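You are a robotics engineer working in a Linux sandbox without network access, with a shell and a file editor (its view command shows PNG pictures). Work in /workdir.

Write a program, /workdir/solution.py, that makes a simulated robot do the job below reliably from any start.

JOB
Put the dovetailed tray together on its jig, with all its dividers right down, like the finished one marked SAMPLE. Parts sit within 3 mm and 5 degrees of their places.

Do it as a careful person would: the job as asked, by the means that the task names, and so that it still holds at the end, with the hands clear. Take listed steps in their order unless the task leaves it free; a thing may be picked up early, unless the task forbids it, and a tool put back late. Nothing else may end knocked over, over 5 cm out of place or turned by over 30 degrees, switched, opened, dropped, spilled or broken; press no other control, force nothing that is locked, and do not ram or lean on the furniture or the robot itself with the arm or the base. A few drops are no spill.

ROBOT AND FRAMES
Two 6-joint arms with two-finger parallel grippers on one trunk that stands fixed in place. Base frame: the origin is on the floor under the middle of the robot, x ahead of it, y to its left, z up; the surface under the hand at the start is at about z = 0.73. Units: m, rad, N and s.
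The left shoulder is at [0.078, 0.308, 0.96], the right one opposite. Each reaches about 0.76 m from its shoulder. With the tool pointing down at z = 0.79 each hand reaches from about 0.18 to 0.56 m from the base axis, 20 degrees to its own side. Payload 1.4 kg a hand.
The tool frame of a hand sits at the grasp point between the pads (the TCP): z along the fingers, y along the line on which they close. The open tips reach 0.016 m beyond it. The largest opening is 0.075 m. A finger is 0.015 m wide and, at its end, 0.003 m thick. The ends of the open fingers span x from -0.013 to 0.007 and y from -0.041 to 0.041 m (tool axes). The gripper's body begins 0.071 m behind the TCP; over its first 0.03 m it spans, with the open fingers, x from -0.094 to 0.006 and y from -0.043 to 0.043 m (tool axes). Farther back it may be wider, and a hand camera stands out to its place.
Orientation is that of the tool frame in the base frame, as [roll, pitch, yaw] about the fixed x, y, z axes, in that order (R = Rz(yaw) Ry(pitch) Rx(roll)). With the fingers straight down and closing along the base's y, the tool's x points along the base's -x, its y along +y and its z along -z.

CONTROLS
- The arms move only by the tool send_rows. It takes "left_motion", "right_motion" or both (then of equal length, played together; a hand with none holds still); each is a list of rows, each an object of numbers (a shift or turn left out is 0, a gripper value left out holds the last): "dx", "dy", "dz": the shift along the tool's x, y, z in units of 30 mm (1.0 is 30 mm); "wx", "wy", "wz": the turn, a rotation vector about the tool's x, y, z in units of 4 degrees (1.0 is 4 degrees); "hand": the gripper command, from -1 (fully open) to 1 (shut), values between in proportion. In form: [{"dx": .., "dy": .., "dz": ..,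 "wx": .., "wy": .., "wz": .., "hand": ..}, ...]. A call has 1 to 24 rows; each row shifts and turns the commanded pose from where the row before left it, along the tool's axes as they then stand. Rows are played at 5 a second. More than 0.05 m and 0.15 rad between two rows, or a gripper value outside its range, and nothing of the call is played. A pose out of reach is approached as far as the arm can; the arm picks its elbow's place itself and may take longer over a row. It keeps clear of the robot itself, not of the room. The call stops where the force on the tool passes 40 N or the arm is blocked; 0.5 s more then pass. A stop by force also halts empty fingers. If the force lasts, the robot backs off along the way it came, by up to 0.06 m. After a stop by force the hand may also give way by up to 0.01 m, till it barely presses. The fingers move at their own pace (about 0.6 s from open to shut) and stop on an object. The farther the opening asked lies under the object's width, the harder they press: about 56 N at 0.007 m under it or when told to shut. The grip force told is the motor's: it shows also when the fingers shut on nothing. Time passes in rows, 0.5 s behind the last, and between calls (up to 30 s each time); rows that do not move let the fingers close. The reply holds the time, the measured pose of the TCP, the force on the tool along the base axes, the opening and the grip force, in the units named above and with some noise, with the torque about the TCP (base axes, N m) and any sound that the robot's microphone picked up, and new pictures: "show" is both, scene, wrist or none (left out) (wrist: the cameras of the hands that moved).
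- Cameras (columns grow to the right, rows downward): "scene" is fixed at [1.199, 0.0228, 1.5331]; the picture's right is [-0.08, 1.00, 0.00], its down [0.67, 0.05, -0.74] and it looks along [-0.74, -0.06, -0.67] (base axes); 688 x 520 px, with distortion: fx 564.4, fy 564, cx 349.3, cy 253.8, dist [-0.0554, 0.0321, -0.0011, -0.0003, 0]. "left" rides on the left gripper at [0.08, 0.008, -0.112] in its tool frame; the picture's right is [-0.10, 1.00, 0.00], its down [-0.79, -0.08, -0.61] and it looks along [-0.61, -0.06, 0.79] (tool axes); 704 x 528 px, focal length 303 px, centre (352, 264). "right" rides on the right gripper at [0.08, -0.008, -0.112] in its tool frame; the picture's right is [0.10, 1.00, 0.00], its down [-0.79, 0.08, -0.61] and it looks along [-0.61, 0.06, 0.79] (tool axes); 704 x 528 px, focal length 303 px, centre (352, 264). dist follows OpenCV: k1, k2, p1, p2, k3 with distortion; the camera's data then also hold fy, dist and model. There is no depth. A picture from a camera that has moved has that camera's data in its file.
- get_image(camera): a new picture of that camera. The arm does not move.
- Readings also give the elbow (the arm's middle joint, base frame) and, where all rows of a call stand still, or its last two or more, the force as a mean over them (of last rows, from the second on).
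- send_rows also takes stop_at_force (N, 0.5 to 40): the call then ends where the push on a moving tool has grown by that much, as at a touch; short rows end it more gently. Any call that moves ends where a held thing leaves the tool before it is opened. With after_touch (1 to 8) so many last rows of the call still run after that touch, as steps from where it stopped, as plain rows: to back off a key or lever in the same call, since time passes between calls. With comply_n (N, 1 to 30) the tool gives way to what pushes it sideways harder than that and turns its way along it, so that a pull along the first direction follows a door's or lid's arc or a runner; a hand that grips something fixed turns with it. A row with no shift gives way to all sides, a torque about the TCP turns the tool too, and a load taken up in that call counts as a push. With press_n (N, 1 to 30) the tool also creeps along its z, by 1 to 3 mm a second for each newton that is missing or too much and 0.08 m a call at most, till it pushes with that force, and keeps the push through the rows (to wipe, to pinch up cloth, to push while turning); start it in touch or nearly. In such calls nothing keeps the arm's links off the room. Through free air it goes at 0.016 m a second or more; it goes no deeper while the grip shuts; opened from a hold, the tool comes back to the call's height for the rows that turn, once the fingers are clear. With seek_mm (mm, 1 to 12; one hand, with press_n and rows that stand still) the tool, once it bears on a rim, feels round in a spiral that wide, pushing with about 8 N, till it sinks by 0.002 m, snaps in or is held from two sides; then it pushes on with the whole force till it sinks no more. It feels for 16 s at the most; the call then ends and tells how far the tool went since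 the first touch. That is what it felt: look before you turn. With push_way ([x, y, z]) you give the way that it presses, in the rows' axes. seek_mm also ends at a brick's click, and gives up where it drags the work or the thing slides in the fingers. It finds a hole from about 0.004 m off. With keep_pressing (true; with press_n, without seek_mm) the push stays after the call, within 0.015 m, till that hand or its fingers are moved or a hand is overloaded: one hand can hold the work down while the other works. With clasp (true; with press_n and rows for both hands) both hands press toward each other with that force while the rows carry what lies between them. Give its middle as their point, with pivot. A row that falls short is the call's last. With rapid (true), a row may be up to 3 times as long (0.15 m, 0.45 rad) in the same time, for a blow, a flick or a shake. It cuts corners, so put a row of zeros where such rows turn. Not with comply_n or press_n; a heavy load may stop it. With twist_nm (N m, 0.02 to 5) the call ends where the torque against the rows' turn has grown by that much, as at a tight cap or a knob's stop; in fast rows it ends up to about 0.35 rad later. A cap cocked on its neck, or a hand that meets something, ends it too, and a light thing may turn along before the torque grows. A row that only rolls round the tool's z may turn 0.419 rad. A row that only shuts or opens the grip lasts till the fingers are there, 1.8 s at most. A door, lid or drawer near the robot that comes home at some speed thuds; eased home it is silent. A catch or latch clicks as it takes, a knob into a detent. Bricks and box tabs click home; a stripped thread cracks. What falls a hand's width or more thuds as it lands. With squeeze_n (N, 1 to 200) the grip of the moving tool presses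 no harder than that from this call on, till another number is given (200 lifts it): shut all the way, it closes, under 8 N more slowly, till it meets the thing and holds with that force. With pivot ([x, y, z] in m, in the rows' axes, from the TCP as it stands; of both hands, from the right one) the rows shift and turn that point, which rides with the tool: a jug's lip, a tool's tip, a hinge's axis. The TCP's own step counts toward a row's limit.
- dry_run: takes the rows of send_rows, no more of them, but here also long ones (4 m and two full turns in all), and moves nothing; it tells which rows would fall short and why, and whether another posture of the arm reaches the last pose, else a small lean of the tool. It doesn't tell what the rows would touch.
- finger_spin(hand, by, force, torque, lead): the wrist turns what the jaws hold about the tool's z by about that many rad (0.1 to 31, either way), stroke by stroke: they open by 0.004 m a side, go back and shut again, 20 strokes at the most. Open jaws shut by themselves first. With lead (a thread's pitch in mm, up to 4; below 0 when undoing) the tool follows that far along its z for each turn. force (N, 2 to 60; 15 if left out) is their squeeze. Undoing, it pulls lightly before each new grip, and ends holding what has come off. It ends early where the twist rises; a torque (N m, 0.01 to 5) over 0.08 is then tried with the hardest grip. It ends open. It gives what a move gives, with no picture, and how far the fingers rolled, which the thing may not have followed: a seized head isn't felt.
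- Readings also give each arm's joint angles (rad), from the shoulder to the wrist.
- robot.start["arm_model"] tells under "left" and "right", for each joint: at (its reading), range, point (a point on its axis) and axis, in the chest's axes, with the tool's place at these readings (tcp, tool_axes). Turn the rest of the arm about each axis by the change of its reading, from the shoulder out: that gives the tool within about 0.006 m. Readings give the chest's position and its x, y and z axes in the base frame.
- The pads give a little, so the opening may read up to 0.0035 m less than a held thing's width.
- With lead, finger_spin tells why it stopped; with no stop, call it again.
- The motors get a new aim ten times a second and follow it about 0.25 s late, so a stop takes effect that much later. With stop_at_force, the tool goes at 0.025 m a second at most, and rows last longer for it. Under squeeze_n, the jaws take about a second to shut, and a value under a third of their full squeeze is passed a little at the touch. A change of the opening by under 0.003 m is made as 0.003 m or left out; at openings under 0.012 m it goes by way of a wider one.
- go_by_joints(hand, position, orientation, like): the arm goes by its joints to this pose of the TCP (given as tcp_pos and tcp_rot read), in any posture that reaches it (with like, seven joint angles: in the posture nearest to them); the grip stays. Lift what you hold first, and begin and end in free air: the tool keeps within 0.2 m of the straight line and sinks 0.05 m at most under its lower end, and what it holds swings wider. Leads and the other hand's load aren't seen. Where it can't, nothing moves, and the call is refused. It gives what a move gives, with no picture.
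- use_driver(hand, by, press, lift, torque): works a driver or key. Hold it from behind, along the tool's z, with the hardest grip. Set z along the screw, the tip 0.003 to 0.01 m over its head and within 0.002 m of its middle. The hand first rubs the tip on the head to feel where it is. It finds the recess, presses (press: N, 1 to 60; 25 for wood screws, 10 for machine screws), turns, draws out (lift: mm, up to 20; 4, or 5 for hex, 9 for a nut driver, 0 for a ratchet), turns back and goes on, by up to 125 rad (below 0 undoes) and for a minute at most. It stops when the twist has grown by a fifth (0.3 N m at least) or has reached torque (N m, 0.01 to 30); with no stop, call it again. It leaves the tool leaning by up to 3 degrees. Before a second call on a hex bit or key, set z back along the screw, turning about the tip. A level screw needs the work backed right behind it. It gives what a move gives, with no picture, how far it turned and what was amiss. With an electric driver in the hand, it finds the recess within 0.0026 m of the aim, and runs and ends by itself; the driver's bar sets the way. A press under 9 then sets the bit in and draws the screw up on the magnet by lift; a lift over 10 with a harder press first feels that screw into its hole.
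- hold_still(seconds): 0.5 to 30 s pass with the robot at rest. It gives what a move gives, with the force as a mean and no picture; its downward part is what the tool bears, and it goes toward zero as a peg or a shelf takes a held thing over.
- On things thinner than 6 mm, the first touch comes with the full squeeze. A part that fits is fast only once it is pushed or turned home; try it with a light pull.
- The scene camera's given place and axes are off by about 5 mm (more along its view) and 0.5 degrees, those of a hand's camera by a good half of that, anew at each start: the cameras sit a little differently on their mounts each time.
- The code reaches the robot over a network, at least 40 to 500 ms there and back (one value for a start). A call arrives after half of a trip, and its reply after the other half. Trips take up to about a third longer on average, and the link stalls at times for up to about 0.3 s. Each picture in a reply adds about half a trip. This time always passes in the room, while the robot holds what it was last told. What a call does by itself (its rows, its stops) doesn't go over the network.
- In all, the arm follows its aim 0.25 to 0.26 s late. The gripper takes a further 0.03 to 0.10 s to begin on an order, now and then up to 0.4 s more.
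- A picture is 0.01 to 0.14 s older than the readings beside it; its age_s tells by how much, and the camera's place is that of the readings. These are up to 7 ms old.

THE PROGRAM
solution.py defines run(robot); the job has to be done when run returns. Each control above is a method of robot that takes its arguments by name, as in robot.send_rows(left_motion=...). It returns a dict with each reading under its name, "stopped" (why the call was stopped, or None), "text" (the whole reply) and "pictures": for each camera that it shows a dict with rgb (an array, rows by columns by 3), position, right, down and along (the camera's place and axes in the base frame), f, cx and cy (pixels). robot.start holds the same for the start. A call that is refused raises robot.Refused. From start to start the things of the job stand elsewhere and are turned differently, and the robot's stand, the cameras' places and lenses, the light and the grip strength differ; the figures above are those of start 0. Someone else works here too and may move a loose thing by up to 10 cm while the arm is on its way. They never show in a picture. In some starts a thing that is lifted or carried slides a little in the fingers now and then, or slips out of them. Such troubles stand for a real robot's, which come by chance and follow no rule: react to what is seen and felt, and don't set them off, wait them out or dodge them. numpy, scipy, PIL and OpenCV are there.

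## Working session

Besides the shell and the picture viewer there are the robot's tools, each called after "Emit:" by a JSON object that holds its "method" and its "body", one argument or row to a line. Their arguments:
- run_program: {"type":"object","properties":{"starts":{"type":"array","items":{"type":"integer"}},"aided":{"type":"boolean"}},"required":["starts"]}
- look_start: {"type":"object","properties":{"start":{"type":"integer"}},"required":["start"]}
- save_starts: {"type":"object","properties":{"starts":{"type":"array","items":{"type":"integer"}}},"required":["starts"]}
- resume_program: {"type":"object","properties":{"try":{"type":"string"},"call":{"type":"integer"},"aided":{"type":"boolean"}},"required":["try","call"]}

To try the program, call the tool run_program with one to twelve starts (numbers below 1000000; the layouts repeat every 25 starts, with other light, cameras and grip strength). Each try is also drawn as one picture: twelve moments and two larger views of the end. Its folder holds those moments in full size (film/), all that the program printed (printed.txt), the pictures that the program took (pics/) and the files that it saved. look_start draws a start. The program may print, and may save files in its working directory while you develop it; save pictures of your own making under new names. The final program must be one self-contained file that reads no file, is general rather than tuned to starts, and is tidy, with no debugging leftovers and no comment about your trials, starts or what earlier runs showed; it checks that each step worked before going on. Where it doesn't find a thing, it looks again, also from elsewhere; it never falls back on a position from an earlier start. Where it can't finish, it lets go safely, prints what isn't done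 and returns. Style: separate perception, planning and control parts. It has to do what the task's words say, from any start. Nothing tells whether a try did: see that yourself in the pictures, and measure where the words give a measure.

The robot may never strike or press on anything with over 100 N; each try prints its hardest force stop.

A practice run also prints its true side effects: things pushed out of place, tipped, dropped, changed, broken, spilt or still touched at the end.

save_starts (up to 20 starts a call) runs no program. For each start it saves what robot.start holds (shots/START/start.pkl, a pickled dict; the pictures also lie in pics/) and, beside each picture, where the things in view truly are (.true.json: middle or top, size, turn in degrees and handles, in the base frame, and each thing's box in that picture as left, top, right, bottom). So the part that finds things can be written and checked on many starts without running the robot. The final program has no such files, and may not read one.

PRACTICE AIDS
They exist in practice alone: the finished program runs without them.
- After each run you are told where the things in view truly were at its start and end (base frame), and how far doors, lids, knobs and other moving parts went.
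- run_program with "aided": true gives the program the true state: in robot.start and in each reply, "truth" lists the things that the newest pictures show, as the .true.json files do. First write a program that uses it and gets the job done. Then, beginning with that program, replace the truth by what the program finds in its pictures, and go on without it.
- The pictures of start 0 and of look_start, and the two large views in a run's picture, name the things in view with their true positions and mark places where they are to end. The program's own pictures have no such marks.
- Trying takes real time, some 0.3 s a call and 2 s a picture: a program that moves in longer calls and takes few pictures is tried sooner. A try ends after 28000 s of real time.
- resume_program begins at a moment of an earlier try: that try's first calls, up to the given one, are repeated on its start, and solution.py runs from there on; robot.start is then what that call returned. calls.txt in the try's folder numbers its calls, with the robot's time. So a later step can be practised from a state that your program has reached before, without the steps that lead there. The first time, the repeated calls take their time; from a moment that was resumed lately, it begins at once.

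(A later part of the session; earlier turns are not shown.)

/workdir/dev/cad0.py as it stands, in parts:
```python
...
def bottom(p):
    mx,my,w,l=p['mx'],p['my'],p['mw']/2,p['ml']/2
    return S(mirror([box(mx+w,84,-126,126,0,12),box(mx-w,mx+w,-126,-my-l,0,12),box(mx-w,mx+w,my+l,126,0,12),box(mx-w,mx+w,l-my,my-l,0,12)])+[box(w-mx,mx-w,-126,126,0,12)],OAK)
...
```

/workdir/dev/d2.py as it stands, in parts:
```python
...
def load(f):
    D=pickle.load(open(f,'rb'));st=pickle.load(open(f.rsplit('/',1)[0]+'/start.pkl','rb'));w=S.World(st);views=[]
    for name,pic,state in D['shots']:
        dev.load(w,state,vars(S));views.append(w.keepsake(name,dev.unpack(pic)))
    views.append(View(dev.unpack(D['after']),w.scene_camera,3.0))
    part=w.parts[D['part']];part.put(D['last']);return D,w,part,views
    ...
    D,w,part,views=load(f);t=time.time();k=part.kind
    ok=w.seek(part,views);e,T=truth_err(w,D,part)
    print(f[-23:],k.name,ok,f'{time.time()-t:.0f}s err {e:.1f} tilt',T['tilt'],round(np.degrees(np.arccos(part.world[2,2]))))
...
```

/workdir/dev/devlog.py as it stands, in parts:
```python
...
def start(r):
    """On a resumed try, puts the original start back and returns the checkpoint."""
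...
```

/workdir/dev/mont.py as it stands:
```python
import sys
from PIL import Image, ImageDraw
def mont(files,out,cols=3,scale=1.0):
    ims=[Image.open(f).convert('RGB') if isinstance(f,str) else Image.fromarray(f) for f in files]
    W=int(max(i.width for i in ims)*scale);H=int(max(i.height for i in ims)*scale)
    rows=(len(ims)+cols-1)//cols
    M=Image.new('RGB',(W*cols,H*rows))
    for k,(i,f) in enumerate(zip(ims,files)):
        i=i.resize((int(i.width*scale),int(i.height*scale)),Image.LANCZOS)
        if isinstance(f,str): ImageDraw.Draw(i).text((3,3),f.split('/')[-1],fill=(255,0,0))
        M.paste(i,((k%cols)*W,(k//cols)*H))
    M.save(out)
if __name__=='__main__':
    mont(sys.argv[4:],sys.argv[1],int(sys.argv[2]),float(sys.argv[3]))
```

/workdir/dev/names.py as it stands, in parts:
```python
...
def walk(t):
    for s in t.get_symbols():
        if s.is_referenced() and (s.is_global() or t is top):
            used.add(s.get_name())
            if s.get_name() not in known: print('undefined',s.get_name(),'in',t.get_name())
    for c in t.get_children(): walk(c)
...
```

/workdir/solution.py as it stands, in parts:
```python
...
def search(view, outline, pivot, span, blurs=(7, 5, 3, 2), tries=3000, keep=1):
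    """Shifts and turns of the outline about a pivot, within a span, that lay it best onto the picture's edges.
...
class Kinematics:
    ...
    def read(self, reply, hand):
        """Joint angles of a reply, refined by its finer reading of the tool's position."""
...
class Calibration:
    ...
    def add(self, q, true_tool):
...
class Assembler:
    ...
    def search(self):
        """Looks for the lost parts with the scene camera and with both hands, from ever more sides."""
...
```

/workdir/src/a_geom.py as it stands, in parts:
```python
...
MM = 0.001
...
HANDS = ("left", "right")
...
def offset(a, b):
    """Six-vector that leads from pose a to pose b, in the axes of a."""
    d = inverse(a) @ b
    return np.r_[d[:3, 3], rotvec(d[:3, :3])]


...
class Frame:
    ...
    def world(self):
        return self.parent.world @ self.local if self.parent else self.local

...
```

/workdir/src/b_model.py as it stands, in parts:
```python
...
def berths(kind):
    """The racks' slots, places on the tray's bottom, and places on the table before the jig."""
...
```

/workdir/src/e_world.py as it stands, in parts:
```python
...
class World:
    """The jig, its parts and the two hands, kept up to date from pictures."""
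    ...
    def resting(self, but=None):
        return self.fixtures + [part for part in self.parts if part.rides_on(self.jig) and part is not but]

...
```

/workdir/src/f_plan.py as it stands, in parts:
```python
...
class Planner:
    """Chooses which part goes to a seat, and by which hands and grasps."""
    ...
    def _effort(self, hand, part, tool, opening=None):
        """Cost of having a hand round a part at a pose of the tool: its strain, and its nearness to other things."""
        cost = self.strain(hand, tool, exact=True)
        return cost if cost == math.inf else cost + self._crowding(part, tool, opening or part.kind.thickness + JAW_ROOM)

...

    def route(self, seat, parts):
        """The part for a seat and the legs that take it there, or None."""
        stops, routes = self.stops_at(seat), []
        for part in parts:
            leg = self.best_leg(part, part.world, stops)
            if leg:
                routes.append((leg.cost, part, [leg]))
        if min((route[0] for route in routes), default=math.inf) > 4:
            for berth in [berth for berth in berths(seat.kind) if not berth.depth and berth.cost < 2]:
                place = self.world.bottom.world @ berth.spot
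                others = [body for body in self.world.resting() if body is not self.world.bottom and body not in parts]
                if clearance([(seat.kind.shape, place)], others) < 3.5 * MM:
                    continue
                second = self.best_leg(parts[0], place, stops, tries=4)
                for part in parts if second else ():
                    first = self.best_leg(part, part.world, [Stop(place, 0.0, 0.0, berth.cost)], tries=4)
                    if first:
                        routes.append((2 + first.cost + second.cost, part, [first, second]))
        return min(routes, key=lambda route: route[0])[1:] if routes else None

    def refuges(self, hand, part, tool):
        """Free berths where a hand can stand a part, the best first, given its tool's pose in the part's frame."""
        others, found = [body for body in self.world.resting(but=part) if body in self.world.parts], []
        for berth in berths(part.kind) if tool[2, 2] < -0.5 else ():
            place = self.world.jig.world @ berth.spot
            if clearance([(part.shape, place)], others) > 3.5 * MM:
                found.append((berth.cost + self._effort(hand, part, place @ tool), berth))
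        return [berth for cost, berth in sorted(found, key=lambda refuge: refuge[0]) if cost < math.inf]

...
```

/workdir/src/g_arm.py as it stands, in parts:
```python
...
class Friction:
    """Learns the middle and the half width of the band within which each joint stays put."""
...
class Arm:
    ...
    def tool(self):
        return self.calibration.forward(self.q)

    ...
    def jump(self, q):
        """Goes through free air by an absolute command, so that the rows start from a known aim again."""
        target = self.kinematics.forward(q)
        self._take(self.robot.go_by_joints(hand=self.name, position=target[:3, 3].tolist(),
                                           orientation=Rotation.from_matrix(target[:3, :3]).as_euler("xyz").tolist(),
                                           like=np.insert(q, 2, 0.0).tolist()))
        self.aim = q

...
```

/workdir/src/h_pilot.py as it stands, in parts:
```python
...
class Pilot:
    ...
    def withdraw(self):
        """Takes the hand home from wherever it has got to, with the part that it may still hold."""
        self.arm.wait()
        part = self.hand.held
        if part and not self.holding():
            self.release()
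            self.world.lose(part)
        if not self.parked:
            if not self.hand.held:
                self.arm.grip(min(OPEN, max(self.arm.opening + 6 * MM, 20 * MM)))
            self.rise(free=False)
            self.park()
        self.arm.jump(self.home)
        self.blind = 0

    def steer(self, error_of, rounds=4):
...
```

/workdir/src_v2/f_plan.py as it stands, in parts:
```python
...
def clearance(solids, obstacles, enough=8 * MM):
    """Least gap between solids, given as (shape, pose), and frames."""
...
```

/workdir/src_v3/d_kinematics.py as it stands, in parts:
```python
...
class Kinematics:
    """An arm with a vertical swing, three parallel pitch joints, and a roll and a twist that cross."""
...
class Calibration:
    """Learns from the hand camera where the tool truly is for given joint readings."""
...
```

```bash
cd /workdir/dev && sed -i 's/ok=w.seek(part,views);/part.attach(None);w.seek(part,views,0);ok=bool(part.parent);/' d2.py && python d2.py 0 2 | grep -v "    " ; cat > lint.py <<'EOF'
import ast,builtins,sys,re
src=open('/workdir/solution.py').read();tree=ast.parse(src)
defined=set(dir(builtins));attrs=set();loads={};aloads={}
for n in ast.walk(tree):
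    if isinstance(n,ast.Name):
        if isinstance(n.ctx,ast.Load): loads.setdefault(n.id,n.lineno)
        else: defined.add(n.id)
    elif isinstance(n,(ast.FunctionDef,ast.ClassDef)): defined.add(n.name);attrs.add(n.name)
    elif isinstance(n,ast.arg): defined.add(n.arg)
    elif isinstance(n,ast.alias): defined.add((n.asname or n.name).split('.')[0])
    elif isinstance(n,ast.ExceptHandler) and n.name: defined.add(n.name)
    elif isinstance(n,ast.Attribute):
        if isinstance(n.ctx,ast.Store): attrs.add(n.attr)
        else: aloads.setdefault(n.attr,n.lineno)
print('undefined',[(k,v) for k,v in loads.items() if k not in defined])
print('unused',[k for k in (defined|attrs)-set(dir(builtins)) if k not in loads and k not in aloads])
print('foreign attrs',sorted(k for k in aloads if k not in attrs and re.search(r'(self|world|pilot|arm|planner|hand|part|giver|partner)\.'+k+r'\b',src)))
print('long lines',[i+1 for i,l in enumerate(src.splitlines()) if len(l)>120 and not l.endswith('#DEV')])
EOF
python lint.py
```

```text
 10.6 10.5]
  !! seek short divider 21.4/0.45 [-20.4 -52.0 -57.4 12.1 70.2 163.9]
  pic 1 sought 
017_start202/drop_6.pkl short divider False 7s err 104.6 tilt 54 1
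 19.2 19.2]
  !! seek short divider 126.6/0.91 [8.9 0.5 -35.6 -0.2 -16.3 -0.1]
  pic 2 sought 
017_start202/drop_7.pkl short divider True 7s err 0.4 tilt 17 17
undefined []
unused ['_']
foreign attrs ['COARSE', 'ENDS', 'HOVER', 'NOISE', 'PRIOR', 'RIPPLE', 'T']
long lines [317, 434, 555, 689, 730, 763, 823, 826, 977, 1093, 1259, 1349, 1353, 1375, 1377]
```

Emit:
{"method": "run_program", "body": {
  "starts": [302,303],
  "aided": true
}}

```text
start 302: the program ran to its end; ended at 429 s after 273 calls; force stops 0; side effects: none; picture: runs/018_start302/film.png
truly, at the start (base frame, m): tray side middle [0.56, 0.345, 0.78], turned 0.0 degrees; tray side middle [0.56, 0.295, 0.78], turned 0.0 degrees; tray end middle [0.53, -0.311, 0.784], turned -90.0 degrees; tray end middle [0.53, -0.356, 0.784], turned -90.0 degrees; long divider middle [0.56, 0.249, 0.78], turned 0.0 degrees; long divider middle [0.56, 0.205, 0.78], turned 0.0 degrees; short divider middle [0.53, -0.163, 0.78], turned 0.0 degrees; short divider middle [0.53, -0.199, 0.78], turned 0.0 degrees; short divider middle [0.53, -0.235, 0.78], turned 0.0 degrees; short divider middle [0.53, -0.271, 0.78], turned 0.0 degrees
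truly, at the end (base frame, m): tray side middle [0.458, 0.005, 0.782], turned -90.0 degrees; tray side middle [0.601, 0.004, 0.782], turned 90.0 degrees; tray end middle [0.529, -0.1, 0.786], turned 90.0 degrees; tray end middle [0.53, -0.356, 0.784], turned -90.0 degrees; long divider middle [0.56, 0.249, 0.78], turned 0.0 degrees; long divider middle [0.56, 0.205, 0.78], turned 0.0 degrees; short divider middle [0.53, -0.163, 0.78], turned 0.0 degrees; short divider middle [0.53, -0.199, 0.78], turned 0.0 degrees; short divider middle [0.53, -0.235, 0.78], turned 0.0 degrees; short divider middle [0.53, -0.271, 0.78], turned 0.0 degrees
Trouble: dev drop
Trouble: dev drop
Not done: left end, far long divider, near long divider, short divider 1, short divider 2, short divider 3, short divider 4

start 303: the program ran to its end; ended at 715 s after 439 calls; force stops 0; side effects: none; picture: runs/018_start303/film.png
truly, at the start (base frame, m): tray side middle [0.51, 0.345, 0.78], turned 0.0 degrees; tray side middle [0.51, 0.295, 0.78], turned 0.0 degrees; tray end middle [0.48, -0.311, 0.784], turned -90.0 degrees; tray end middle [0.48, -0.356, 0.784], turned -90.0 degrees; long divider middle [0.51, 0.249, 0.78], turned 0.0 degrees; long divider middle [0.51, 0.205, 0.78], turned 0.0 degrees; short divider middle [0.48, -0.163, 0.78], turned 0.0 degrees; short divider middle [0.48, -0.199, 0.78], turned 0.0 degrees; short divider middle [0.48, -0.235, 0.78], turned 0.0 degrees; short divider middle [0.48, -0.271, 0.78], turned 0.0 degrees; tray bottom middle [0.48, 0.005, 0.756], turned -90.0 degrees; dovetail jig board middle [0.51, 0.005, 0.752], turned -90.0 degrees
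truly, at the end (base frame, m): tray side middle [0.408, 0.005, 0.782], turned -90.0 degrees; tray side middle [0.55, 0.005, 0.782], turned 90.0 degrees; tray end middle [0.479, -0.099, 0.786], turned 90.0 degrees; tray end middle [0.479, 0.109, 0.786], turned -90.0 degrees; long divider middle [0.51, 0.249, 0.78], turned 0.0 degrees; long divider middle [0.501, 0.005, 0.782], turned -90.0 degrees; short divider middle [0.48, -0.163, 0.78], turned 0.0 degrees; short divider middle [0.48, -0.199, 0.78], turned 0.0 degrees; short divider middle [0.48, -0.235, 0.78], turned 0.0 degrees; short divider middle [0.48, -0.271, 0.78], turned 0.0 degrees
Trouble: dev drop
Trouble: the side doesn't stand where it was put
Trouble: dev drop
Not done: near long divider, short divider 1, short divider 2, short divider 3, short divider 4
```

```bash
cd /workdir; for r in 018_start302 018_start303; do echo "## $r"; grep -E "^==|!!|gripped|aligned|STOP|sought|check|CHECK|lost" runs/$r/dev.txt | cut -c1-200; done
```

```text
## 018_start302
CHECKPOINT 0 t=27.0 real=39
== set down left cost 1.0 grasp [-2.9 0.0 34.3 0.0 166.0 0.0] lean 0 short 0.0
    aligned [-0.1 0.4 0.2 0.2 0.1 0.2]
    aligned [-2.0 -0.8 -2.4 0.6 -0.5 -0.4]
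  gripped 13.7 57.7
STOPPED 0 12 dev drop
  !! trouble dev drop
  !! seek side 193.6/0.97 [-3.0 2.6 -86.1 0.7 0.8 -0.7]
  pic 11 sought ERR [-0.5 0.1 -0.0 -0.4 0.2 0.0]
CHECKPOINT 0 t=92.9 real=135
== set down left cost 2.0 grasp [-2.9 0.0 34.3 0.0 166.0 0.0] lean 0 short 0.0
    aligned [-0.0 0.5 -1.3 -0.3 -0.7 0.1]
    aligned [-0.1 -0.1 -1.0 0.4 -0.2 0.1]
  gripped 13.7 58.6
  check [-0.6 -0.1 -0.0 -0.4 -0.0 -0.1]
== far side right cost 5.7 grasp [-46.5 0.0 33.3 0.0 145.0 0.0] lean -12 short 0.0035
    aligned [-1.8 2.2 0.8 0.1 -0.2 -0.8]
    aligned [0.5 -0.7 -0.9 -0.4 0.3 0.1]
  gripped 13.7 58.4
  !! moved [-0.0 0.1 0.6 -4.1 -0.1 -0.1]
  check [-0.0 2.5 0.5 -3.9 -0.1 -0.0]
  check [-0.0 0.0 -0.0 -0.2 -0.0 0.1]
  check [-0.2 -0.1 0.0 0.1 -0.0 0.1]
CHECKPOINT 1 t=166.9 real=297
== near side left cost 0.0 grasp [-2.9 0.0 34.3 0.0 166.0 0.0] lean 0 short 0.0
    aligned [-6.0 -1.2 1.1 0.5 -0.8 -0.1]
    aligned [-1.6 0.3 -0.8 -0.1 -0.7 -0.1]
  gripped 13.3 58.2
  check [-0.1 -0.5 -0.0 0.5 -0.0 -0.0]
CHECKPOINT 2 t=206.6 real=377
== set down right cost 1.7 grasp [3.0 -0.0 34.6 -179.7 0.0 11.0] lean 0 short 0.0
    aligned [3.0 -1.6 -0.7 -0.6 0.1 -0.0]
    aligned [-1.2 -0.1 2.5 0.2 -0.2 0.1]
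  gripped 13.3 58.5
STOPPED 0 22 dev drop
  !! trouble dev drop
  !! seek end 72.9/0.71 [-85.9 10.0 -33.0 94.0 3.7 42.8]
  pic 48 sought ERR [-0.1 0.1 0.2 -0.3 90.2 90.0]
== rescue end left cost 2.9 [-69.0 0.0 22.0 0.0 90.0 0.0] 0.034 [-24.4 -95.5 49.0 89.0 14.3 -28.3]
    aligned [0.2 -0.3 -0.4 0.5 -0.5 0.2]
    aligned [1.1 -1.1 1.2 0.1 0.4 -0.0]
    aligned [0.4 -0.4 0.9 -0.5 -0.0 0.3]
    aligned [-0.5 1.5 -0.7 -0.5 -0.9 -0.8]
  gripped 12.9 57.8
== hand over right cost 0.6 [-2.9 0.0 34.3 0.0 166.0 0.0] [417.0 19.0 924.0 36.5 21.1 -36.5]
    aligned [-3.6 -1.0 1.5 0.1 -0.2 0.7]
    aligned [0.3 0.0 -0.9 -0.7 0.3 0.0]
    aligned [1.3 -0.3 -0.7 -0.1 0.5 -0.3]
  gripped 13.3 58.2
== put back right cost [0.0 -316.0 10.0 0.0 0.0 -0.0]
  !! moved [0.9 -0.0 -5.2 0.0 -0.7 -0.1]
  check [-0.5 0.0 -0.0 -0.0 -0.1 -0.1]
CHECKPOINT 2 t=381.6 real=661
== right end right cost 1.1 grasp [-2.8 0.0 33.9 0.0 159.0 0.0] lean 0 short 0.0
    aligned [1.2 1.6 2.0 -0.2 0.3 -0.2]
    aligned [0.6 0.6 0.5 -0.1 0.0 -0.0]
  gripped 13.3 57.7
  check [-0.2 -0.1 -0.0 0.1 -0.0 -0.1]
## 018_start303
CHECKPOINT 0 t=30.0 real=42
== set down left cost 1.0 grasp [-2.9 0.0 34.3 0.0 166.0 0.0] lean 0 short 0.0
    aligned [-1.6 -1.3 -1.5 0.4 -0.4 0.3]
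    aligned [-1.6 0.3 -0.3 0.3 -0.3 -0.2]
  gripped 13.4 58.2
  check [0.1 -0.1 -0.1 0.1 -0.1 0.1]
== far side right cost 1.2 grasp [-38.5 0.0 33.3 0.0 145.0 0.0] lean -3 short 0.0
    aligned [-2.2 1.7 -2.4 -0.5 -0.1 -0.3]
    aligned [-2.5 0.3 0.5 0.2 -0.1 0.1]
  gripped 13.4 57.8
  !! moved [-2.6 0.1 -4.2 0.1 4.0 0.1]
  check [-0.0 -0.1 -0.0 0.0 -0.0 0.0]
CHECKPOINT 1 t=121.5 real=222
== near side left cost 0.0 grasp [-2.9 0.0 34.3 0.0 166.0 0.0] lean 0 short 0.0
    aligned [-2.7 -0.7 1.2 -0.0 -0.5 0.2]
    aligned [2.0 0.5 -1.1 -0.0 0.1 -0.0]
  gripped 13.4 58.3
STOPPED 0 19 dev drop
  !! trouble dev drop
  !! seek side 308.8/0.94 [-21.5 28.7 -90.0 69.9 27.6 35.7]
  pic 31 sought ERR [-0.7 0.3 0.1 -0.3 74.3 74.0]
== rescue side left cost 5.7 [-105.8 12.2 24.0 -14.7 119.8 -119.8] 0.068 [17.9 179.3 6.8 74.2 -4.8 -6.3]
    aligned [0.3 1.0 0.5 -0.6 0.4 -0.2]
    aligned [1.4 0.5 0.0 0.0 0.2 -0.0]
    aligned [0.4 -0.8 -0.2 0.2 0.1 -0.2]
    aligned [0.3 -0.5 -0.4 0.3 0.1 -0.2]
  gripped 47.8 58.0
== hand over right cost 0.6 [-2.9 0.0 34.3 0.0 166.0 0.0] [420.0 20.9 930.0 60.0 0.0 0.0]
  !! moved [-0.0 -12.6 2.5 -0.4 -1.0 -7.0]
    aligned [-1.4 0.6 -0.3 -1.5 -0.5 0.1]
    aligned [0.4 1.0 -1.5 -0.2 0.2 0.1]
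    aligned [0.3 1.1 0.6 -0.5 0.0 0.1]
  gripped 13.4 58.0
== put back right cost [-60.7 88.2 12.0 0.0 0.0 55.0]
  !! moved [0.6 -0.1 4.2 -6.2 -4.8 -0.1]
  check [-1.9 4.0 3.4 -6.5 -4.9 -0.3]
  !! trouble the side doesn't stand where it was put
== rescue side left cost 0.0 [-2.0 0.0 37.0 0.0 180.0 0.0] 0.034 [-56.1 92.5 15.7 -4.3 -7.5 54.3]
    aligned [-1.2 1.2 -0.3 0.7 0.3 0.3]
    aligned [0.1 -0.2 -0.7 -0.1 0.0 -0.2]
    aligned [0.9 0.7 0.1 0.1 0.1 0.2]
    aligned [1.0 -0.1 -1.0 0.4 0.2 0.0]
  gripped 13.4 57.9
== put back left cost [30.0 340.0 10.0 0.0 0.0 0.0]
  check [-0.6 -0.1 -0.0 0.0 -0.1 -0.0]
CHECKPOINT 1 t=389.7 real=721
== near side left cost 1.0 grasp [-2.9 0.0 34.3 0.0 166.0 0.0] lean 0 short 0.0
    aligned [1.3 1.0 -1.0 -0.2 -0.2 0.1]
    aligned [-0.3 -0.3 -1.5 -0.2 0.0 -0.1]
  gripped 13.4 58.1
  !! moved [0.1 0.2 -0.6 0.7 -0.4 0.0]
  check [-0.2 -0.1 -0.7 0.6 -0.4 0.1]
CHECKPOINT 2 t=434.9 real=836
== set down right cost 1.1 grasp [2.8 -0.0 33.9 -177.0 0.0 32.8] lean 0 short 0.0
    aligned [-6.1 -0.0 0.8 -0.1 -1.0 0.1]
    aligned [0.7 -0.1 0.1 -0.1 -0.1 0.1]
  gripped 13.2 58.0
  check [0.0 0.1 -0.1 -0.1 0.0 0.0]
== right end left cost 0.7 grasp [-38.5 0.0 33.3 0.0 145.0 0.0] lean 0 short 0.0
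    aligned [-2.7 -1.6 1.6 0.1 0.2 -0.2]
    aligned [-1.4 0.8 -0.9 -0.3 0.0 0.2]
  gripped 13.2 58.0
  check [-0.0 0.0 -0.0 -0.1 0.0 -0.0]
CHECKPOINT 3 t=529.1 real=1038
== left end right cost 0.7 grasp [38.5 -0.0 33.3 -171.7 0.0 54.1] lean 0 short 0.0
    aligned [-1.0 -2.1 0.5 0.8 -0.1 0.2]
    aligned [0.6 0.8 1.3 -0.2 0.3 -0.1]
  gripped 13.2 58.6
  check [0.1 0.2 0.0 -0.2 0.0 -0.0]
CHECKPOINT 4 t=575.2 real=1140
== far long divider left cost 0.2 grasp [-2.6 0.0 25.6 0.0 152.0 0.0] lean 0 short 0.0
    aligned [-1.3 -0.1 0.3 -0.3 -0.1 0.7]
    aligned [2.2 1.0 0.1 -0.3 0.1 0.1]
  gripped 5.3 57.9
STOPPED 0 11 dev drop
  !! trouble dev drop
  !! seek long divider 132.3/0.91 [3.3 -0.4 -75.8 1.5 -0.1 179.9]
  pic 121 sought ERR [-0.2 -0.0 0.2 -0.1 0.2 0.0]
CHECKPOINT 4 t=654.9 real=1240
== far long divider left cost 1.7 grasp [78.9 -0.0 26.3 -178.7 0.0 21.9] lean 0 short 0.0
    aligned [-1.6 0.7 -0.2 0.1 -0.6 -0.3]
    aligned [2.4 0.5 1.0 0.5 -0.1 0.1]
  gripped 5.0 58.0
  check [0.0 0.2 -0.0 -0.1 0.0 0.0]
```

View /workdir/runs/018_start303/film.png

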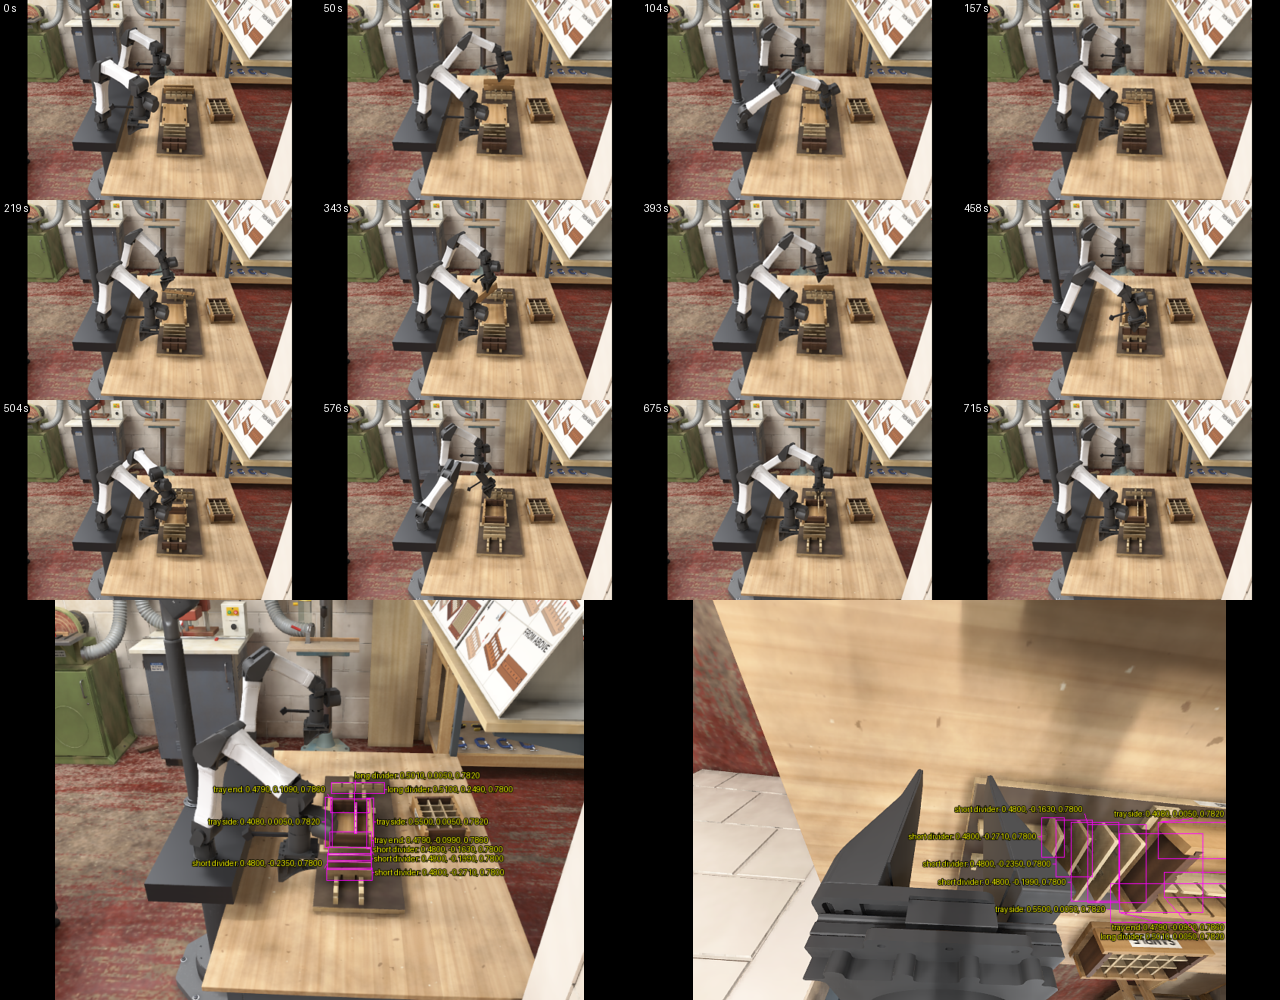

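```bash
cd /workdir && awk '/== hand over/{f=1} f' runs/018_start303/dev.txt | head -75 | cut -c1-210
```

```text
== hand over right cost 0.6 [-2.9 0.0 34.3 0.0 166.0 0.0] [420.0 20.9 930.0 60.0 0.0 0.0]
  follow left n=9 miss [1 -2 -8 -19 -8 -10] F [7.5, -4.8, 0.6] mid [-1 -0 1 2 0 5] half [8 25 15 13 11 12]
    review 73.2/0.55 other 161.0/0.89 [-1.8 -1.5 -0.2 0.0 0.1 -1.6]
  !! moved [-0.0 -12.6 2.5 -0.4 -1.0 -7.0]
  pic 40 t=224 0.87/952 surprise [-1.3 -2.7 0.9 0.2 -0.5 0.3] part 0.89/272 [0.0 0.0 0.0 0.0 -0.0 0.0] ERR [0.8 0.1 0.1 -0.2 58.5 59.0]
  follow right n=14 miss [0 9 -1 11 9 -6] F [0.0, -0.7, 2.8] mid [-1 -2 -5 -4 -6 3] half [10 24 15 16 13 11]
  pic 41 t=229 0.89/720 surprise [0.7 4.4 2.5 0.1 -0.1 -0.1] part 0.84/119 [0.4 1.4 -1.7 1.3 -0.6 -0.2] ERR [-0.0 1.0 -1.6 -0.7 59.8 59.0]
  follow right n=2 miss [-0 -3 -1 -2 3 3] F [1.0, -1.4, 3.7] mid [-1 -2 -4 -3 -6 1] half [10 24 16 16 13 11]
  pic 42 t=231 0.90/669 surprise [-0.5 0.4 0.4 0.1 -0.0 0.0] part 0.85/129 [0.5 0.4 -1.8 -0.2 -0.4 -0.4] ERR [0.1 0.5 -1.7 -0.7 58.3 59.0]
    aligned [-1.4 0.6 -0.3 -1.5 -0.5 0.1]
  follow right n=3 miss [-3 -3 3 -6 -9 5] F [-6.0, -3.1, -0.4] mid [0 -1 -4 -1 -1 -1] half [10 24 16 16 15 11]
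  pic 43 t=233 0.91/681 surprise [-0.2 -0.3 -0.1 0.1 -0.0 -0.0] part 0.87/146 [1.0 0.4 -1.9 -0.1 -0.5 -0.3] ERR [0.6 0.5 -1.8 -0.8 58.4 59.0]
    aligned [0.4 1.0 -1.5 -0.2 0.2 0.1]
  follow right n=5 miss [-1 -1 3 -6 -6 3] F [-0.4, -1.5, 3.2] mid [0 -1 -4 -1 -1 -1] half [10 24 16 16 15 11]
  pic 44 t=236 0.92/651 surprise [-0.3 0.4 0.1 -0.1 0.0 -0.1] part 0.90/137 [0.9 0.1 -1.0 -0.1 -0.4 -0.3] ERR [0.5 0.2 -0.9 -0.6 58.4 59.0]
    aligned [0.3 1.1 0.6 -0.5 0.0 0.1]
  gripped 13.4 58.0
  follow left n=6 miss [0 3 -0 1 5 4] F [-0.9, -1.4, -4.0] mid [-1 -0 1 2 0 5] half [8 25 15 13 11 12]
  follow left n=18 miss [-0 2 3 4 -1 6] F [0.6, -1.3, 2.6] mid [-1 -1 -0 -0 1 1] half [8 25 15 12 11 13]
    review 77.0/0.86 other 68.5/0.80 [0.6 0.1 -0.2 0.0 -0.3 0.0]
  pic 45 t=239 0.92/655 surprise [0.2 -0.5 0.2 0.1 -0.0 0.0] part 0.85/134 [0.3 -0.1 -0.3 0.0 -0.1 0.1] ERR [1.0 0.3 -1.9 -0.7 58.8 59.0]
== put back right cost [-60.7 88.2 12.0 0.0 0.0 55.0]
  follow right n=19 miss [2 -9 -12 -4 1 1] F [-5.0, -6.5, -1.6] mid [-1 3 1 2 -2 -2] half [10 25 14 16 15 11]
    review 96.5/0.92 other 96.8/0.92 [-0.3 -0.0 0.1 -0.0 0.1 -0.0]
  pic 46 t=254 0.83/490 surprise [4.5 0.9 -0.8 0.2 0.2 -0.0] part 0.91/153 [-0.3 0.1 0.2 -0.0 0.1 0.1] ERR [1.7 0.1 -0.3 0.0 1.0 1.0]
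  follow right n=10 miss [-1 -8 6 -2 -6 1] F [-8.8, -8.4, 1.3] mid [-1 3 -1 3 1 -2] half [10 25 14 16 13 11]
  pic 47 t=258 0.83/419 surprise [-1.6 -0.0 -0.2 0.1 -0.2 -0.1] part 0.93/90 [-0.4 0.0 0.3 -0.0 0.1 0.2] ERR [1.2 0.2 -0.9 0.0 0.6 0.0]
  land: lat [2.0 0.9 1.0] h [10.3 12.0] roll 0.2 b 0.0
  follow right n=4 miss [0 -23 -13 0 0 0] F [-5.1, -5.2, 3.6] mid [-1 3 -1 3 1 -2] half [10 25 14 16 13 11]
  pic 48 t=261 0.82/417 surprise [0.3 0.0 0.2 -0.0 0.0 0.0] part 0.96/90 [-0.4 0.0 0.3 -0.0 -0.1 0.1] ERR [0.5 0.4 -0.7 0.0 1.0 1.0]
  land: lat [4.3 0.7 0.7] h [9.0 11.7] roll 0.2 b 0.0
  follow right n=4 miss [0 -21 -24 -3 0 0] F [-8.9, -11.7, 3.1] mid [-1 3 -1 3 1 -2] half [10 25 14 16 13 11]
  pic 49 t=263 0.82/416 surprise [-0.6 -0.0 -0.3 0.0 -0.1 -0.0] part 0.94/87 [-0.3 -0.0 0.3 -0.1 -0.2 0.1] ERR [0.7 -0.1 -0.5 -0.0 1.7 1.0]
  land: lat [9.8 0.0 -0.0] h [6.2 11.0] roll 0.1 b 0.0
    err [2.2 0.2 0.2 -0.5 0.2 0.0]
    step [0.0 0.0 10.9 15.0 5.1 -1.9] got [0.0 0.0 -4.0 1.1 0.7 -1.9] urge [0 0 6 0 2 0] mid [-1 3 3 8 2 -1] half [10 25 15 18 14 11]
    err [2.4 -0.0 0.1 -0.5 0.3 0.0]
    step [0.0 0.0 12.8 15.6 4.5 0.0] got [0.0 -2.3 4.8 -1.5 1.1 0.0] urge [0 0 0 4 0 0] mid [-1 3 5 12 4 -1] half [10 25 15 19 15 11]
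    err [2.2 -0.1 0.0 -0.5 0.3 -0.0]
    step [0.0 0.0 12.1 14.2 3.5 0.0] got [0.0 -8.4 18.3 -13.9 0.0 0.5] urge [0 0 0 8 2 0] mid [-1 3 4 15 4 -1] half [10 25 15 20 15 11]
    err [2.3 -0.1 -0.0 -0.6 0.3 -0.0]
    step [0.0 0.0 12.0 14.8 3.5 0.0] got [0.0 -0.6 1.6 0.0 0.0 0.0] urge [0 0 0 12 5 0] mid [-1 3 5 17 6 -1] half [10 25 15 21 15 11]
  pic 50 t=268 0.83/413 surprise [0.3 0.2 1.0 -0.1 -0.0 -0.0] part 0.93/87 [-0.4 -0.0 0.3 -0.0 -0.2 0.1] ERR [1.2 0.3 -1.0 0.0 2.0 2.0]
  land: lat [9.6 -0.3 -0.2] h [5.3 10.9] roll 0.0 b 0.0
    err [2.2 0.1 0.1 -0.6 0.2 0.0]
    step [0.0 0.0 10.6 15.5 4.4 0.0] got [0.0 -2.0 3.2 -1.5 0.9 0.3] urge [0 0 0 16 8 0] mid [-1 3 6 20 8 -1] half [10 25 16 21 16 11]
    err [2.2 0.0 0.0 -0.6 0.2 -0.0]
    step [0.0 0.0 10.6 14.7 3.7 0.0] got [0.0 -1.0 3.3 0.0 0.0 -0.0] urge [0 0 0 20 10 0] mid [-1 3 7 23 10 -1] half [10 25 16 22 16 11]
    err [1.9 0.0 0.0 -0.5 0.1 -0.0]
    step [0.0 0.0 9.4 13.2 3.7 0.0] got [0.0 -4.5 5.7 0.0 4.4 0.0] urge [0 0 0 24 0 0] mid [-1 3 8 26 12 -1] half [10 25 16 23 17 11]
    err [1.5 -0.3 -0.4 -0.5 0.2 -0.0]
    step [0.0 0.0 9.1 9.8 0.0 0.0] got [0.0 -1.0 2.0 0.3 0.0 -0.9] urge [0 0 0 28 0 0] mid [-1 3 8 28 12 -1] half [10 25 16 23 17 11]
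  pic 51 t=273 0.84/412 surprise [-0.3 0.0 0.3 -0.0 -0.1 0.0] part 0.96/87 [-0.4 -0.0 0.3 -0.0 -0.2 0.1] ERR [0.0 0.2 -0.6 -0.0 1.9 2.0]
  land: lat [7.6 -1.0 -1.1] h [5.8 11.0] roll -0.2 b 0.0
    err [1.5 -0.3 -0.3 -0.5 0.2 -0.0]
    step [0.0 0.0 8.9 9.9 0.0 0.0] got [0.0 0.0 0.0 1.6 0.0 0.0] urge [0 0 6 0 0 0] mid [-1 3 9 31 12 -1] half [10 25 16 24 17 11]
    err [1.4 -0.3 -0.3 -0.5 0.2 -0.0]
    step [0.0 0.0 8.3 8.8 0.0 0.0] got [0.0 0.0 0.0 0.0 0.0 0.0] urge [0 0 12 4 0 0] mid [-1 3 11 33 12 -1] half [10 25 17 24 17 11]
    err [1.4 -0.3 -0.3 -0.5 0.2 -0.0]
    step [0.0 0.0 8.3 8.8 0.0 0.0] got [0.0 -2.2 6.5 -3.3 0.0 0.0] urge [0 0 0 8 0 0] mid [-1 3 13 35 12 -1] half [10 25 17 25 17 11]
    err [1.2 -0.2 -0.3 -0.5 0.1 -0.0]
    step [0.0 3.5 0.0 13.1 0.0 0.0] got [0.0 -0.4 3.1 -1.3 -0.1 -0.1] urge [0 5 0 12 0 0] mid [-1 3 13 38 12 -1] half [10 26 17 26 17 11]
  pic 52 t=278 0.84/413 surprise [-1.3 -0.1 -0.7 0.0 -0.3 -0.0] part 0.96/86 [-0.4 -0.0 0.4 -0.0 -0.2 0.1] ERR [1.1 0.0 -0.8 -0.0 1.9 2.0]
  land: lat [7.3 -0.9 -1.0] h [5.5 10.9] roll -0.2 b 0.0
  follow right n=4 miss [0 -39 -9 0 0 0] F [-3.7, -4.6, 5.3] mid [-1 3 13 38 12 -1] half [10 26 17 26 17 11]
  pic 53 t=280 0.83/412 surprise [1.5 0.2 -1.1 -0.0 0.4 -0.0] part 0.95/87 [-0.4 -0.0 0.3 -0.0 -0.2 0.1] ERR [0.9 0.0 -0.5 -0.0 1.8 2.0]
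  land: lat [7.0 -0.9 -1.0] h [6.0 11.0] roll -0.2 b 0.0
  follow right n=4 miss [0 -44 0 0 0 0] F [-6.0, -7.5, 5.5] mid [-1 3 13 38 12 -1] half [10 26 17 26 17 11]
  pic 54 t=283 0.83/413 surprise [-0.0 -0.0 0.2 0.0 -0.0 -0.0] part 0.74/87 [-0.1 -0.0 -1.2 -0.1 -0.7 -0.0] ERR [-0.2 0.2 -1.6 -0.1 1.8 4.0]
  land: lat [5.9 -0.7 -1.0] h [-0.1 4.8] roll -0.2 b 0.0
  follow right n=7 miss [1 -0 12 48 2 0] F [-9.4, -10.6, -1.9] mid [-1 3 10 34 12 -1] half [10 26 19 25 17 11]
    review 21.3/0.40 other 169.9/0.90 [3.1 -0.6 4.1 -6.1 -4.7 -0.3]
  !! moved [0.6 -0.1 4.2 -6.2 -4.8 -0.1]
  pic 55 t=288 0.86/713 surprise [0.2 -0.5 -0.1 -0.1 0.3 0.1] part 0.91/286 [0.3 0.3 -0.4 -0.3 -0.1 -0.2] ERR [-0.0 0.3 -0.5 -0.2 8.1 8.0]
  check [-1.9 4.0 3.4 -6.5 -4.9 -0.3]
```

```bash
cd /workdir && python - <<'EOF'
def sub(f,a,b,n=1):
    t=open(f).read(); assert t.count(a)>=1,(f,a); assert n==0 or t.count(a)==n,(f,a,t.count(a)); open(f,'w').write(t.replace(a,b))
f='src/f_plan.py'
sub(f,'''            for berth in [berth for berth in berths(seat.kind) if not berth.depth and berth.cost < 2]:
                place = self.world.bottom.world @ berth.spot
                others = [body for body in self.world.resting() if body is not self.world.bottom and body not in parts]
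                if clearance([(seat.kind.shape, place)], others) < 3.5 * MM:
                    continue
''','''            for berth in [berth for berth in self.free_berths(parts[0]) if not berth.depth and berth.cost < 2]:
                place = self.world.jig.world @ berth.spot
''')
sub(f,'''    def route(self, seat, parts):''','''    def free_berths(self, part):
        """The berths in which a part would touch nothing but what it stands on."""
        others = [body for body in self.world.resting(but=part) if body is not self.world.bottom]
        loose = [body for body in others if body in self.world.parts]
        return [berth for berth in berths(part.kind) if 3.5 * MM < clearance(
            [(part.shape, self.world.jig.world @ berth.spot)], loose if berth.depth else others)]

    def route(self, seat, parts):''')
sub(f,'''        others, found = [body for body in self.world.resting(but=part) if body in self.world.parts], []
        for berth in berths(part.kind) if tool[2, 2] < -0.5 else ():
            place = self.world.jig.world @ berth.spot
            if clearance([(part.shape, place)], others) > 3.5 * MM:
                found.append((berth.cost + self._effort(hand, part, place @ tool), berth))
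''','''        found = [(berth.cost + self._effort(hand, part, self.world.jig.world @ berth.spot @ tool), berth)
                 for berth in (self.free_berths(part) if tool[2, 2] < -0.5 else ())]
''')
sub('src/h_pilot.py','''        self.arm.jump(self.home)
        self.blind = 0
''','''        self.arm.jump(self.home)
        self.arm.friction, self.blind = Friction(), 0
''')
EOF
python build.py; cd dev; cat > b1.py <<'EOF'
from d2 import *
st=pickle.load(open('/workdir/runs/018_start303/start.pkl','rb'));w=S.World(st);P=Planner(w,{h:Calibration(Kinematics(st,h)) for h in HANDS})
for i in (0,2,4,6):
    p=w.parts[i];t=time.time();fb=P.free_berths(p);print(p.kind.name,len(berths(p.kind)),f'{time.time()-t:.2f}',[dev.vec(offset(np.eye(4),b.spot)) for b in fb])
EOF
python b1.py; cat t2.py
```

```text
2295 lines
side 26 0.01 ['[30.0 290.0 10.0 0.0 0.0 0.0]', '[30.0 290.0 10.0 0.0 0.0 180.0]', '[-46.2 102.7 12.0 0.0 0.0 35.0]', '[-46.2 102.7 12.0 -0.0 -0.0 -145.0]', '[-52.9 94.9 12.0 0.0 0.0 45.0]', '[-52.9 94.9 12.0 -0.0 -0.0 -135.0]', '[-165.0 0.0 -12.0 0.0 0.0 90.0]', '[-165.0 0.0 -12.0 0.0 0.0 -90.0]']
end 16 0.01 ['[0.0 -316.0 10.0 0.0 0.0 180.0]', '[0.0 -316.0 10.0 0.0 0.0 -0.0]', '[-10.0 0.0 12.0 0.0 0.0 60.0]', '[-165.0 0.0 -20.0 0.0 0.0 60.0]', '[-10.0 0.0 12.0 0.0 0.0 90.0]', '[-165.0 0.0 -20.0 0.0 0.0 90.0]', '[-10.0 0.0 12.0 0.0 0.0 120.0]', '[-165.0 0.0 -20.0 0.0 0.0 120.0]', '[-10.0 0.0 12.0 0.0 0.0 -60.0]', '[-165.0 0.0 -20.0 0.0 0.0 -60.0]', '[-10.0 0.0 12.0 0.0 0.0 -90.0]', '[-165.0 0.0 -20.0 0.0 0.0 -90.0]', '[-10.0 0.0 12.0 -0.0 -0.0 -120.0]', '[-165.0 0.0 -20.0 -0.0 -0.0 -120.0]']
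long divider 10 0.01 ['[30.0 200.0 10.0 0.0 0.0 0.0]', '[30.0 200.0 10.0 0.0 0.0 180.0]', '[-165.0 0.0 -20.0 0.0 0.0 60.0]', '[-165.0 0.0 -20.0 0.0 0.0 90.0]', '[-165.0 0.0 -20.0 0.0 0.0 120.0]', '[-165.0 0.0 -20.0 0.0 0.0 -60.0]', '[-165.0 0.0 -20.0 0.0 0.0 -90.0]', '[-165.0 0.0 -20.0 -0.0 -0.0 -120.0]']
short divider 14 0.01 ['[0.0 -168.0 10.0 0.0 0.0 0.0]', '[0.0 -168.0 10.0 0.0 0.0 180.0]', '[-165.0 0.0 -20.0 0.0 0.0 60.0]', '[-165.0 0.0 -20.0 0.0 0.0 90.0]', '[-165.0 0.0 -20.0 0.0 0.0 120.0]', '[-165.0 0.0 -20.0 0.0 0.0 -60.0]', '[-165.0 0.0 -20.0 0.0 0.0 -90.0]', '[-165.0 0.0 -20.0 -0.0 -0.0 -120.0]']
from show import *
import time,pickle,json,glob
from f_plan import *
def gdesc(kind,g):
    T=g.tool@shift(x=-3*MM);f=T[0,0]<0
    return f"{'A' if f else 'B'} u={T[0,3]*1000*(1 if f else -1):.0f} tilt={np.degrees(np.arcsin(T[0,2]))*(1 if f else -1):.0f} d={(kind.height-T[2,3])*1000:.0f}"
for n in [int(a) for a in sys.argv[1:]]:
    s=pickle.load(open(f'shots/{n}/start.pkl','rb'));w=World(s)
    ok=w.oversee(s['pictures']['scene']);print('START',n,ok,(w.jig.local[:3,3]*1000).round(),round(heading(w.jig.local)/DEG,1))
    P=Planner(w,{h:Calibration(Kinematics(s,h)) for h in HANDS})
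    print([(h[0],round(float(np.linalg.norm((P.lookout(h,apply(w.jig.world,(0,y*sg,0)),sg*yaw*DEG,tilt*DEG)[:3,3]-apply(w.jig.world,(0,y*sg,0)))[:2])),2)) for h,sg in (('left',1),('right',-1)) for y,yaw,tilt in ((.2,-10,20),(.1,50,10),(.26,0,15),(0,0,15),(-.1,0,15),(-.26,0,15))])
    for seat in SEATS:
        t=time.time();r=P.route(seat,[p for p in w.parts if p.kind is seat.kind and not p.seat])
        if not r: print(seat.name,'NO ROUTE');part=[p for p in w.parts if p.kind is seat.kind and not p.seat][0]
        else:
            part,legs=r
            print(f'{seat.name:18s} y={part.local[1,3]*1000:.0f}',' | '.join(f"{l.hand} {gdesc(seat.kind,l.grasp)} yaw={heading(l.stop.pose)/DEG:.0f} lean={l.stop.lean/DEG:.0f} sh={l.stop.short*1000:.0f} c={l.cost:.1f}" for l in legs),f'{time.time()-t:.1f}s')
        part.expect(w.bottom,IN_SEAT,seat.spot);part.local=seat.spot;part.seat=seat
```

```bash
cd /workdir && cat > dev/faults.txt <<'EOF'
0 dropat left end 25
0 dropat near long divider 24
0 dropat short divider 1 20
0 dropat short divider 3 26
1 dropat far side 17
1 dropat far long divider 20
1 dropat short divider 2 16
1 dropat short divider 4 24
EOF
rm -rf dev/modes; cat > dev/k.sh <<'EOF'
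#!/bin/bash
# k.sh RUN... : recovery story
for r in "$@"; do echo "## $r"; grep -E "^==|!!|gripped|STOP|sought|CHECK|lost|rescue legs" /workdir/runs/$r/dev.txt | awk '/^CHECK/{printf "%s %s ",$3,$4;next} /^== (rescue|hand|put|lay)/{rec=1;print;next} /^==/{rec=0;sub(/ grasp.*/,"");print;next} /gripped/{if(rec)print;next} /moved/{if(rec)print;next} {print}' | cut -c1-170; done
EOF
chmod +x dev/k.sh
```

```text
(no output)
```

Emit:
{"method": "run_program", "body": {
  "starts": [304,305],
  "aided": true
}}

```text
start 304: the program ran to its end; ended at 1366 s after 925 calls; force stops 0; side effects: none; picture: runs/019_start304/film.png
truly, at the start (base frame, m): tray side middle [0.56, 0.295, 0.78], turned 0.0 degrees; tray side middle [0.56, 0.245, 0.78], turned 0.0 degrees; tray end middle [0.53, -0.361, 0.784], turned -90.0 degrees; tray end middle [0.53, -0.406, 0.784], turned -90.0 degrees; long divider middle [0.56, 0.199, 0.78], turned 0.0 degrees; long divider middle [0.56, 0.155, 0.78], turned 0.0 degrees; short divider middle [0.53, -0.213, 0.78], turned 0.0 degrees; short divider middle [0.53, -0.249, 0.78], turned 0.0 degrees; short divider middle [0.53, -0.285, 0.78], turned 0.0 degrees; short divider middle [0.53, -0.321, 0.78], turned 0.0 degrees
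truly, at the end (base frame, m): tray side middle [0.459, -0.046, 0.782], turned -90.0 degrees; tray side middle [0.601, -0.046, 0.782], turned 90.0 degrees; tray end middle [0.529, -0.15, 0.786], turned 90.0 degrees; tray end middle [0.53, 0.058, 0.786], turned -90.0 degrees; long divider middle [0.508, -0.046, 0.782], turned -90.0 degrees; long divider middle [0.551, -0.046, 0.782], turned 90.0 degrees; short divider middle [0.53, 0.014, 0.782], turned 0.0 degrees; short divider middle [0.529, -0.026, 0.782], turned 0.0 degrees; short divider middle [0.529, -0.066, 0.782], turned 0.0 degrees; short divider middle [0.53, -0.106, 0.782], turned 0.0 degrees
Trouble: dev drop
Trouble: a side isn't where it should be
Trouble: dev drop
Trouble: dev drop
Trouble: dev drop
The tray is assembled.

start 305: the program ran to its end; ended at 1246 s after 819 calls; force stops 0; side effects: none; picture: runs/019_start305/film.png
truly, at the start (base frame, m): tray side middle [0.51, 0.395, 0.78], turned 0.0 degrees; tray side middle [0.51, 0.345, 0.78], turned 0.0 degrees; tray end middle [0.48, -0.261, 0.784], turned -90.0 degrees; tray end middle [0.48, -0.306, 0.784], turned -90.0 degrees; long divider middle [0.51, 0.299, 0.78], turned 0.0 degrees; long divider middle [0.51, 0.255, 0.78], turned 0.0 degrees; short divider middle [0.48, -0.113, 0.78], turned 0.0 degrees; short divider middle [0.48, -0.149, 0.78], turned 0.0 degrees; short divider middle [0.48, -0.185, 0.78], turned 0.0 degrees; short divider middle [0.48, -0.221, 0.78], turned 0.0 degrees; tray bottom middle [0.48, 0.055, 0.756], turned -90.0 degrees; dovetail jig board middle [0.51, 0.055, 0.752], turned -90.0 degrees
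truly, at the end (base frame, m): tray side middle [0.408, 0.055, 0.782], turned -90.0 degrees; tray side middle [0.551, 0.054, 0.782], turned 90.0 degrees; tray end middle [0.479, -0.049, 0.786], turned 90.0 degrees; tray end middle [0.479, 0.159, 0.786], turned -90.0 degrees; long divider middle [0.458, 0.055, 0.782], turned 90.0 degrees; long divider middle [0.501, 0.055, 0.782], turned -90.0 degrees; short divider middle [0.48, 0.075, 0.782], turned 0.0 degrees; short divider middle [0.48, 0.115, 0.782], turned 0.0 degrees; short divider middle [0.479, 0.035, 0.782], turned 0.0 degrees; short divider middle [0.479, -0.006, 0.782], turned 0.0 degrees; tray bottom middle [0.48, 0.055, 0.756], turned -90.0 degrees
Trouble: dev drop
Trouble: dev drop
Trouble: dev drop
Trouble: dev drop
The tray is assembled.
```

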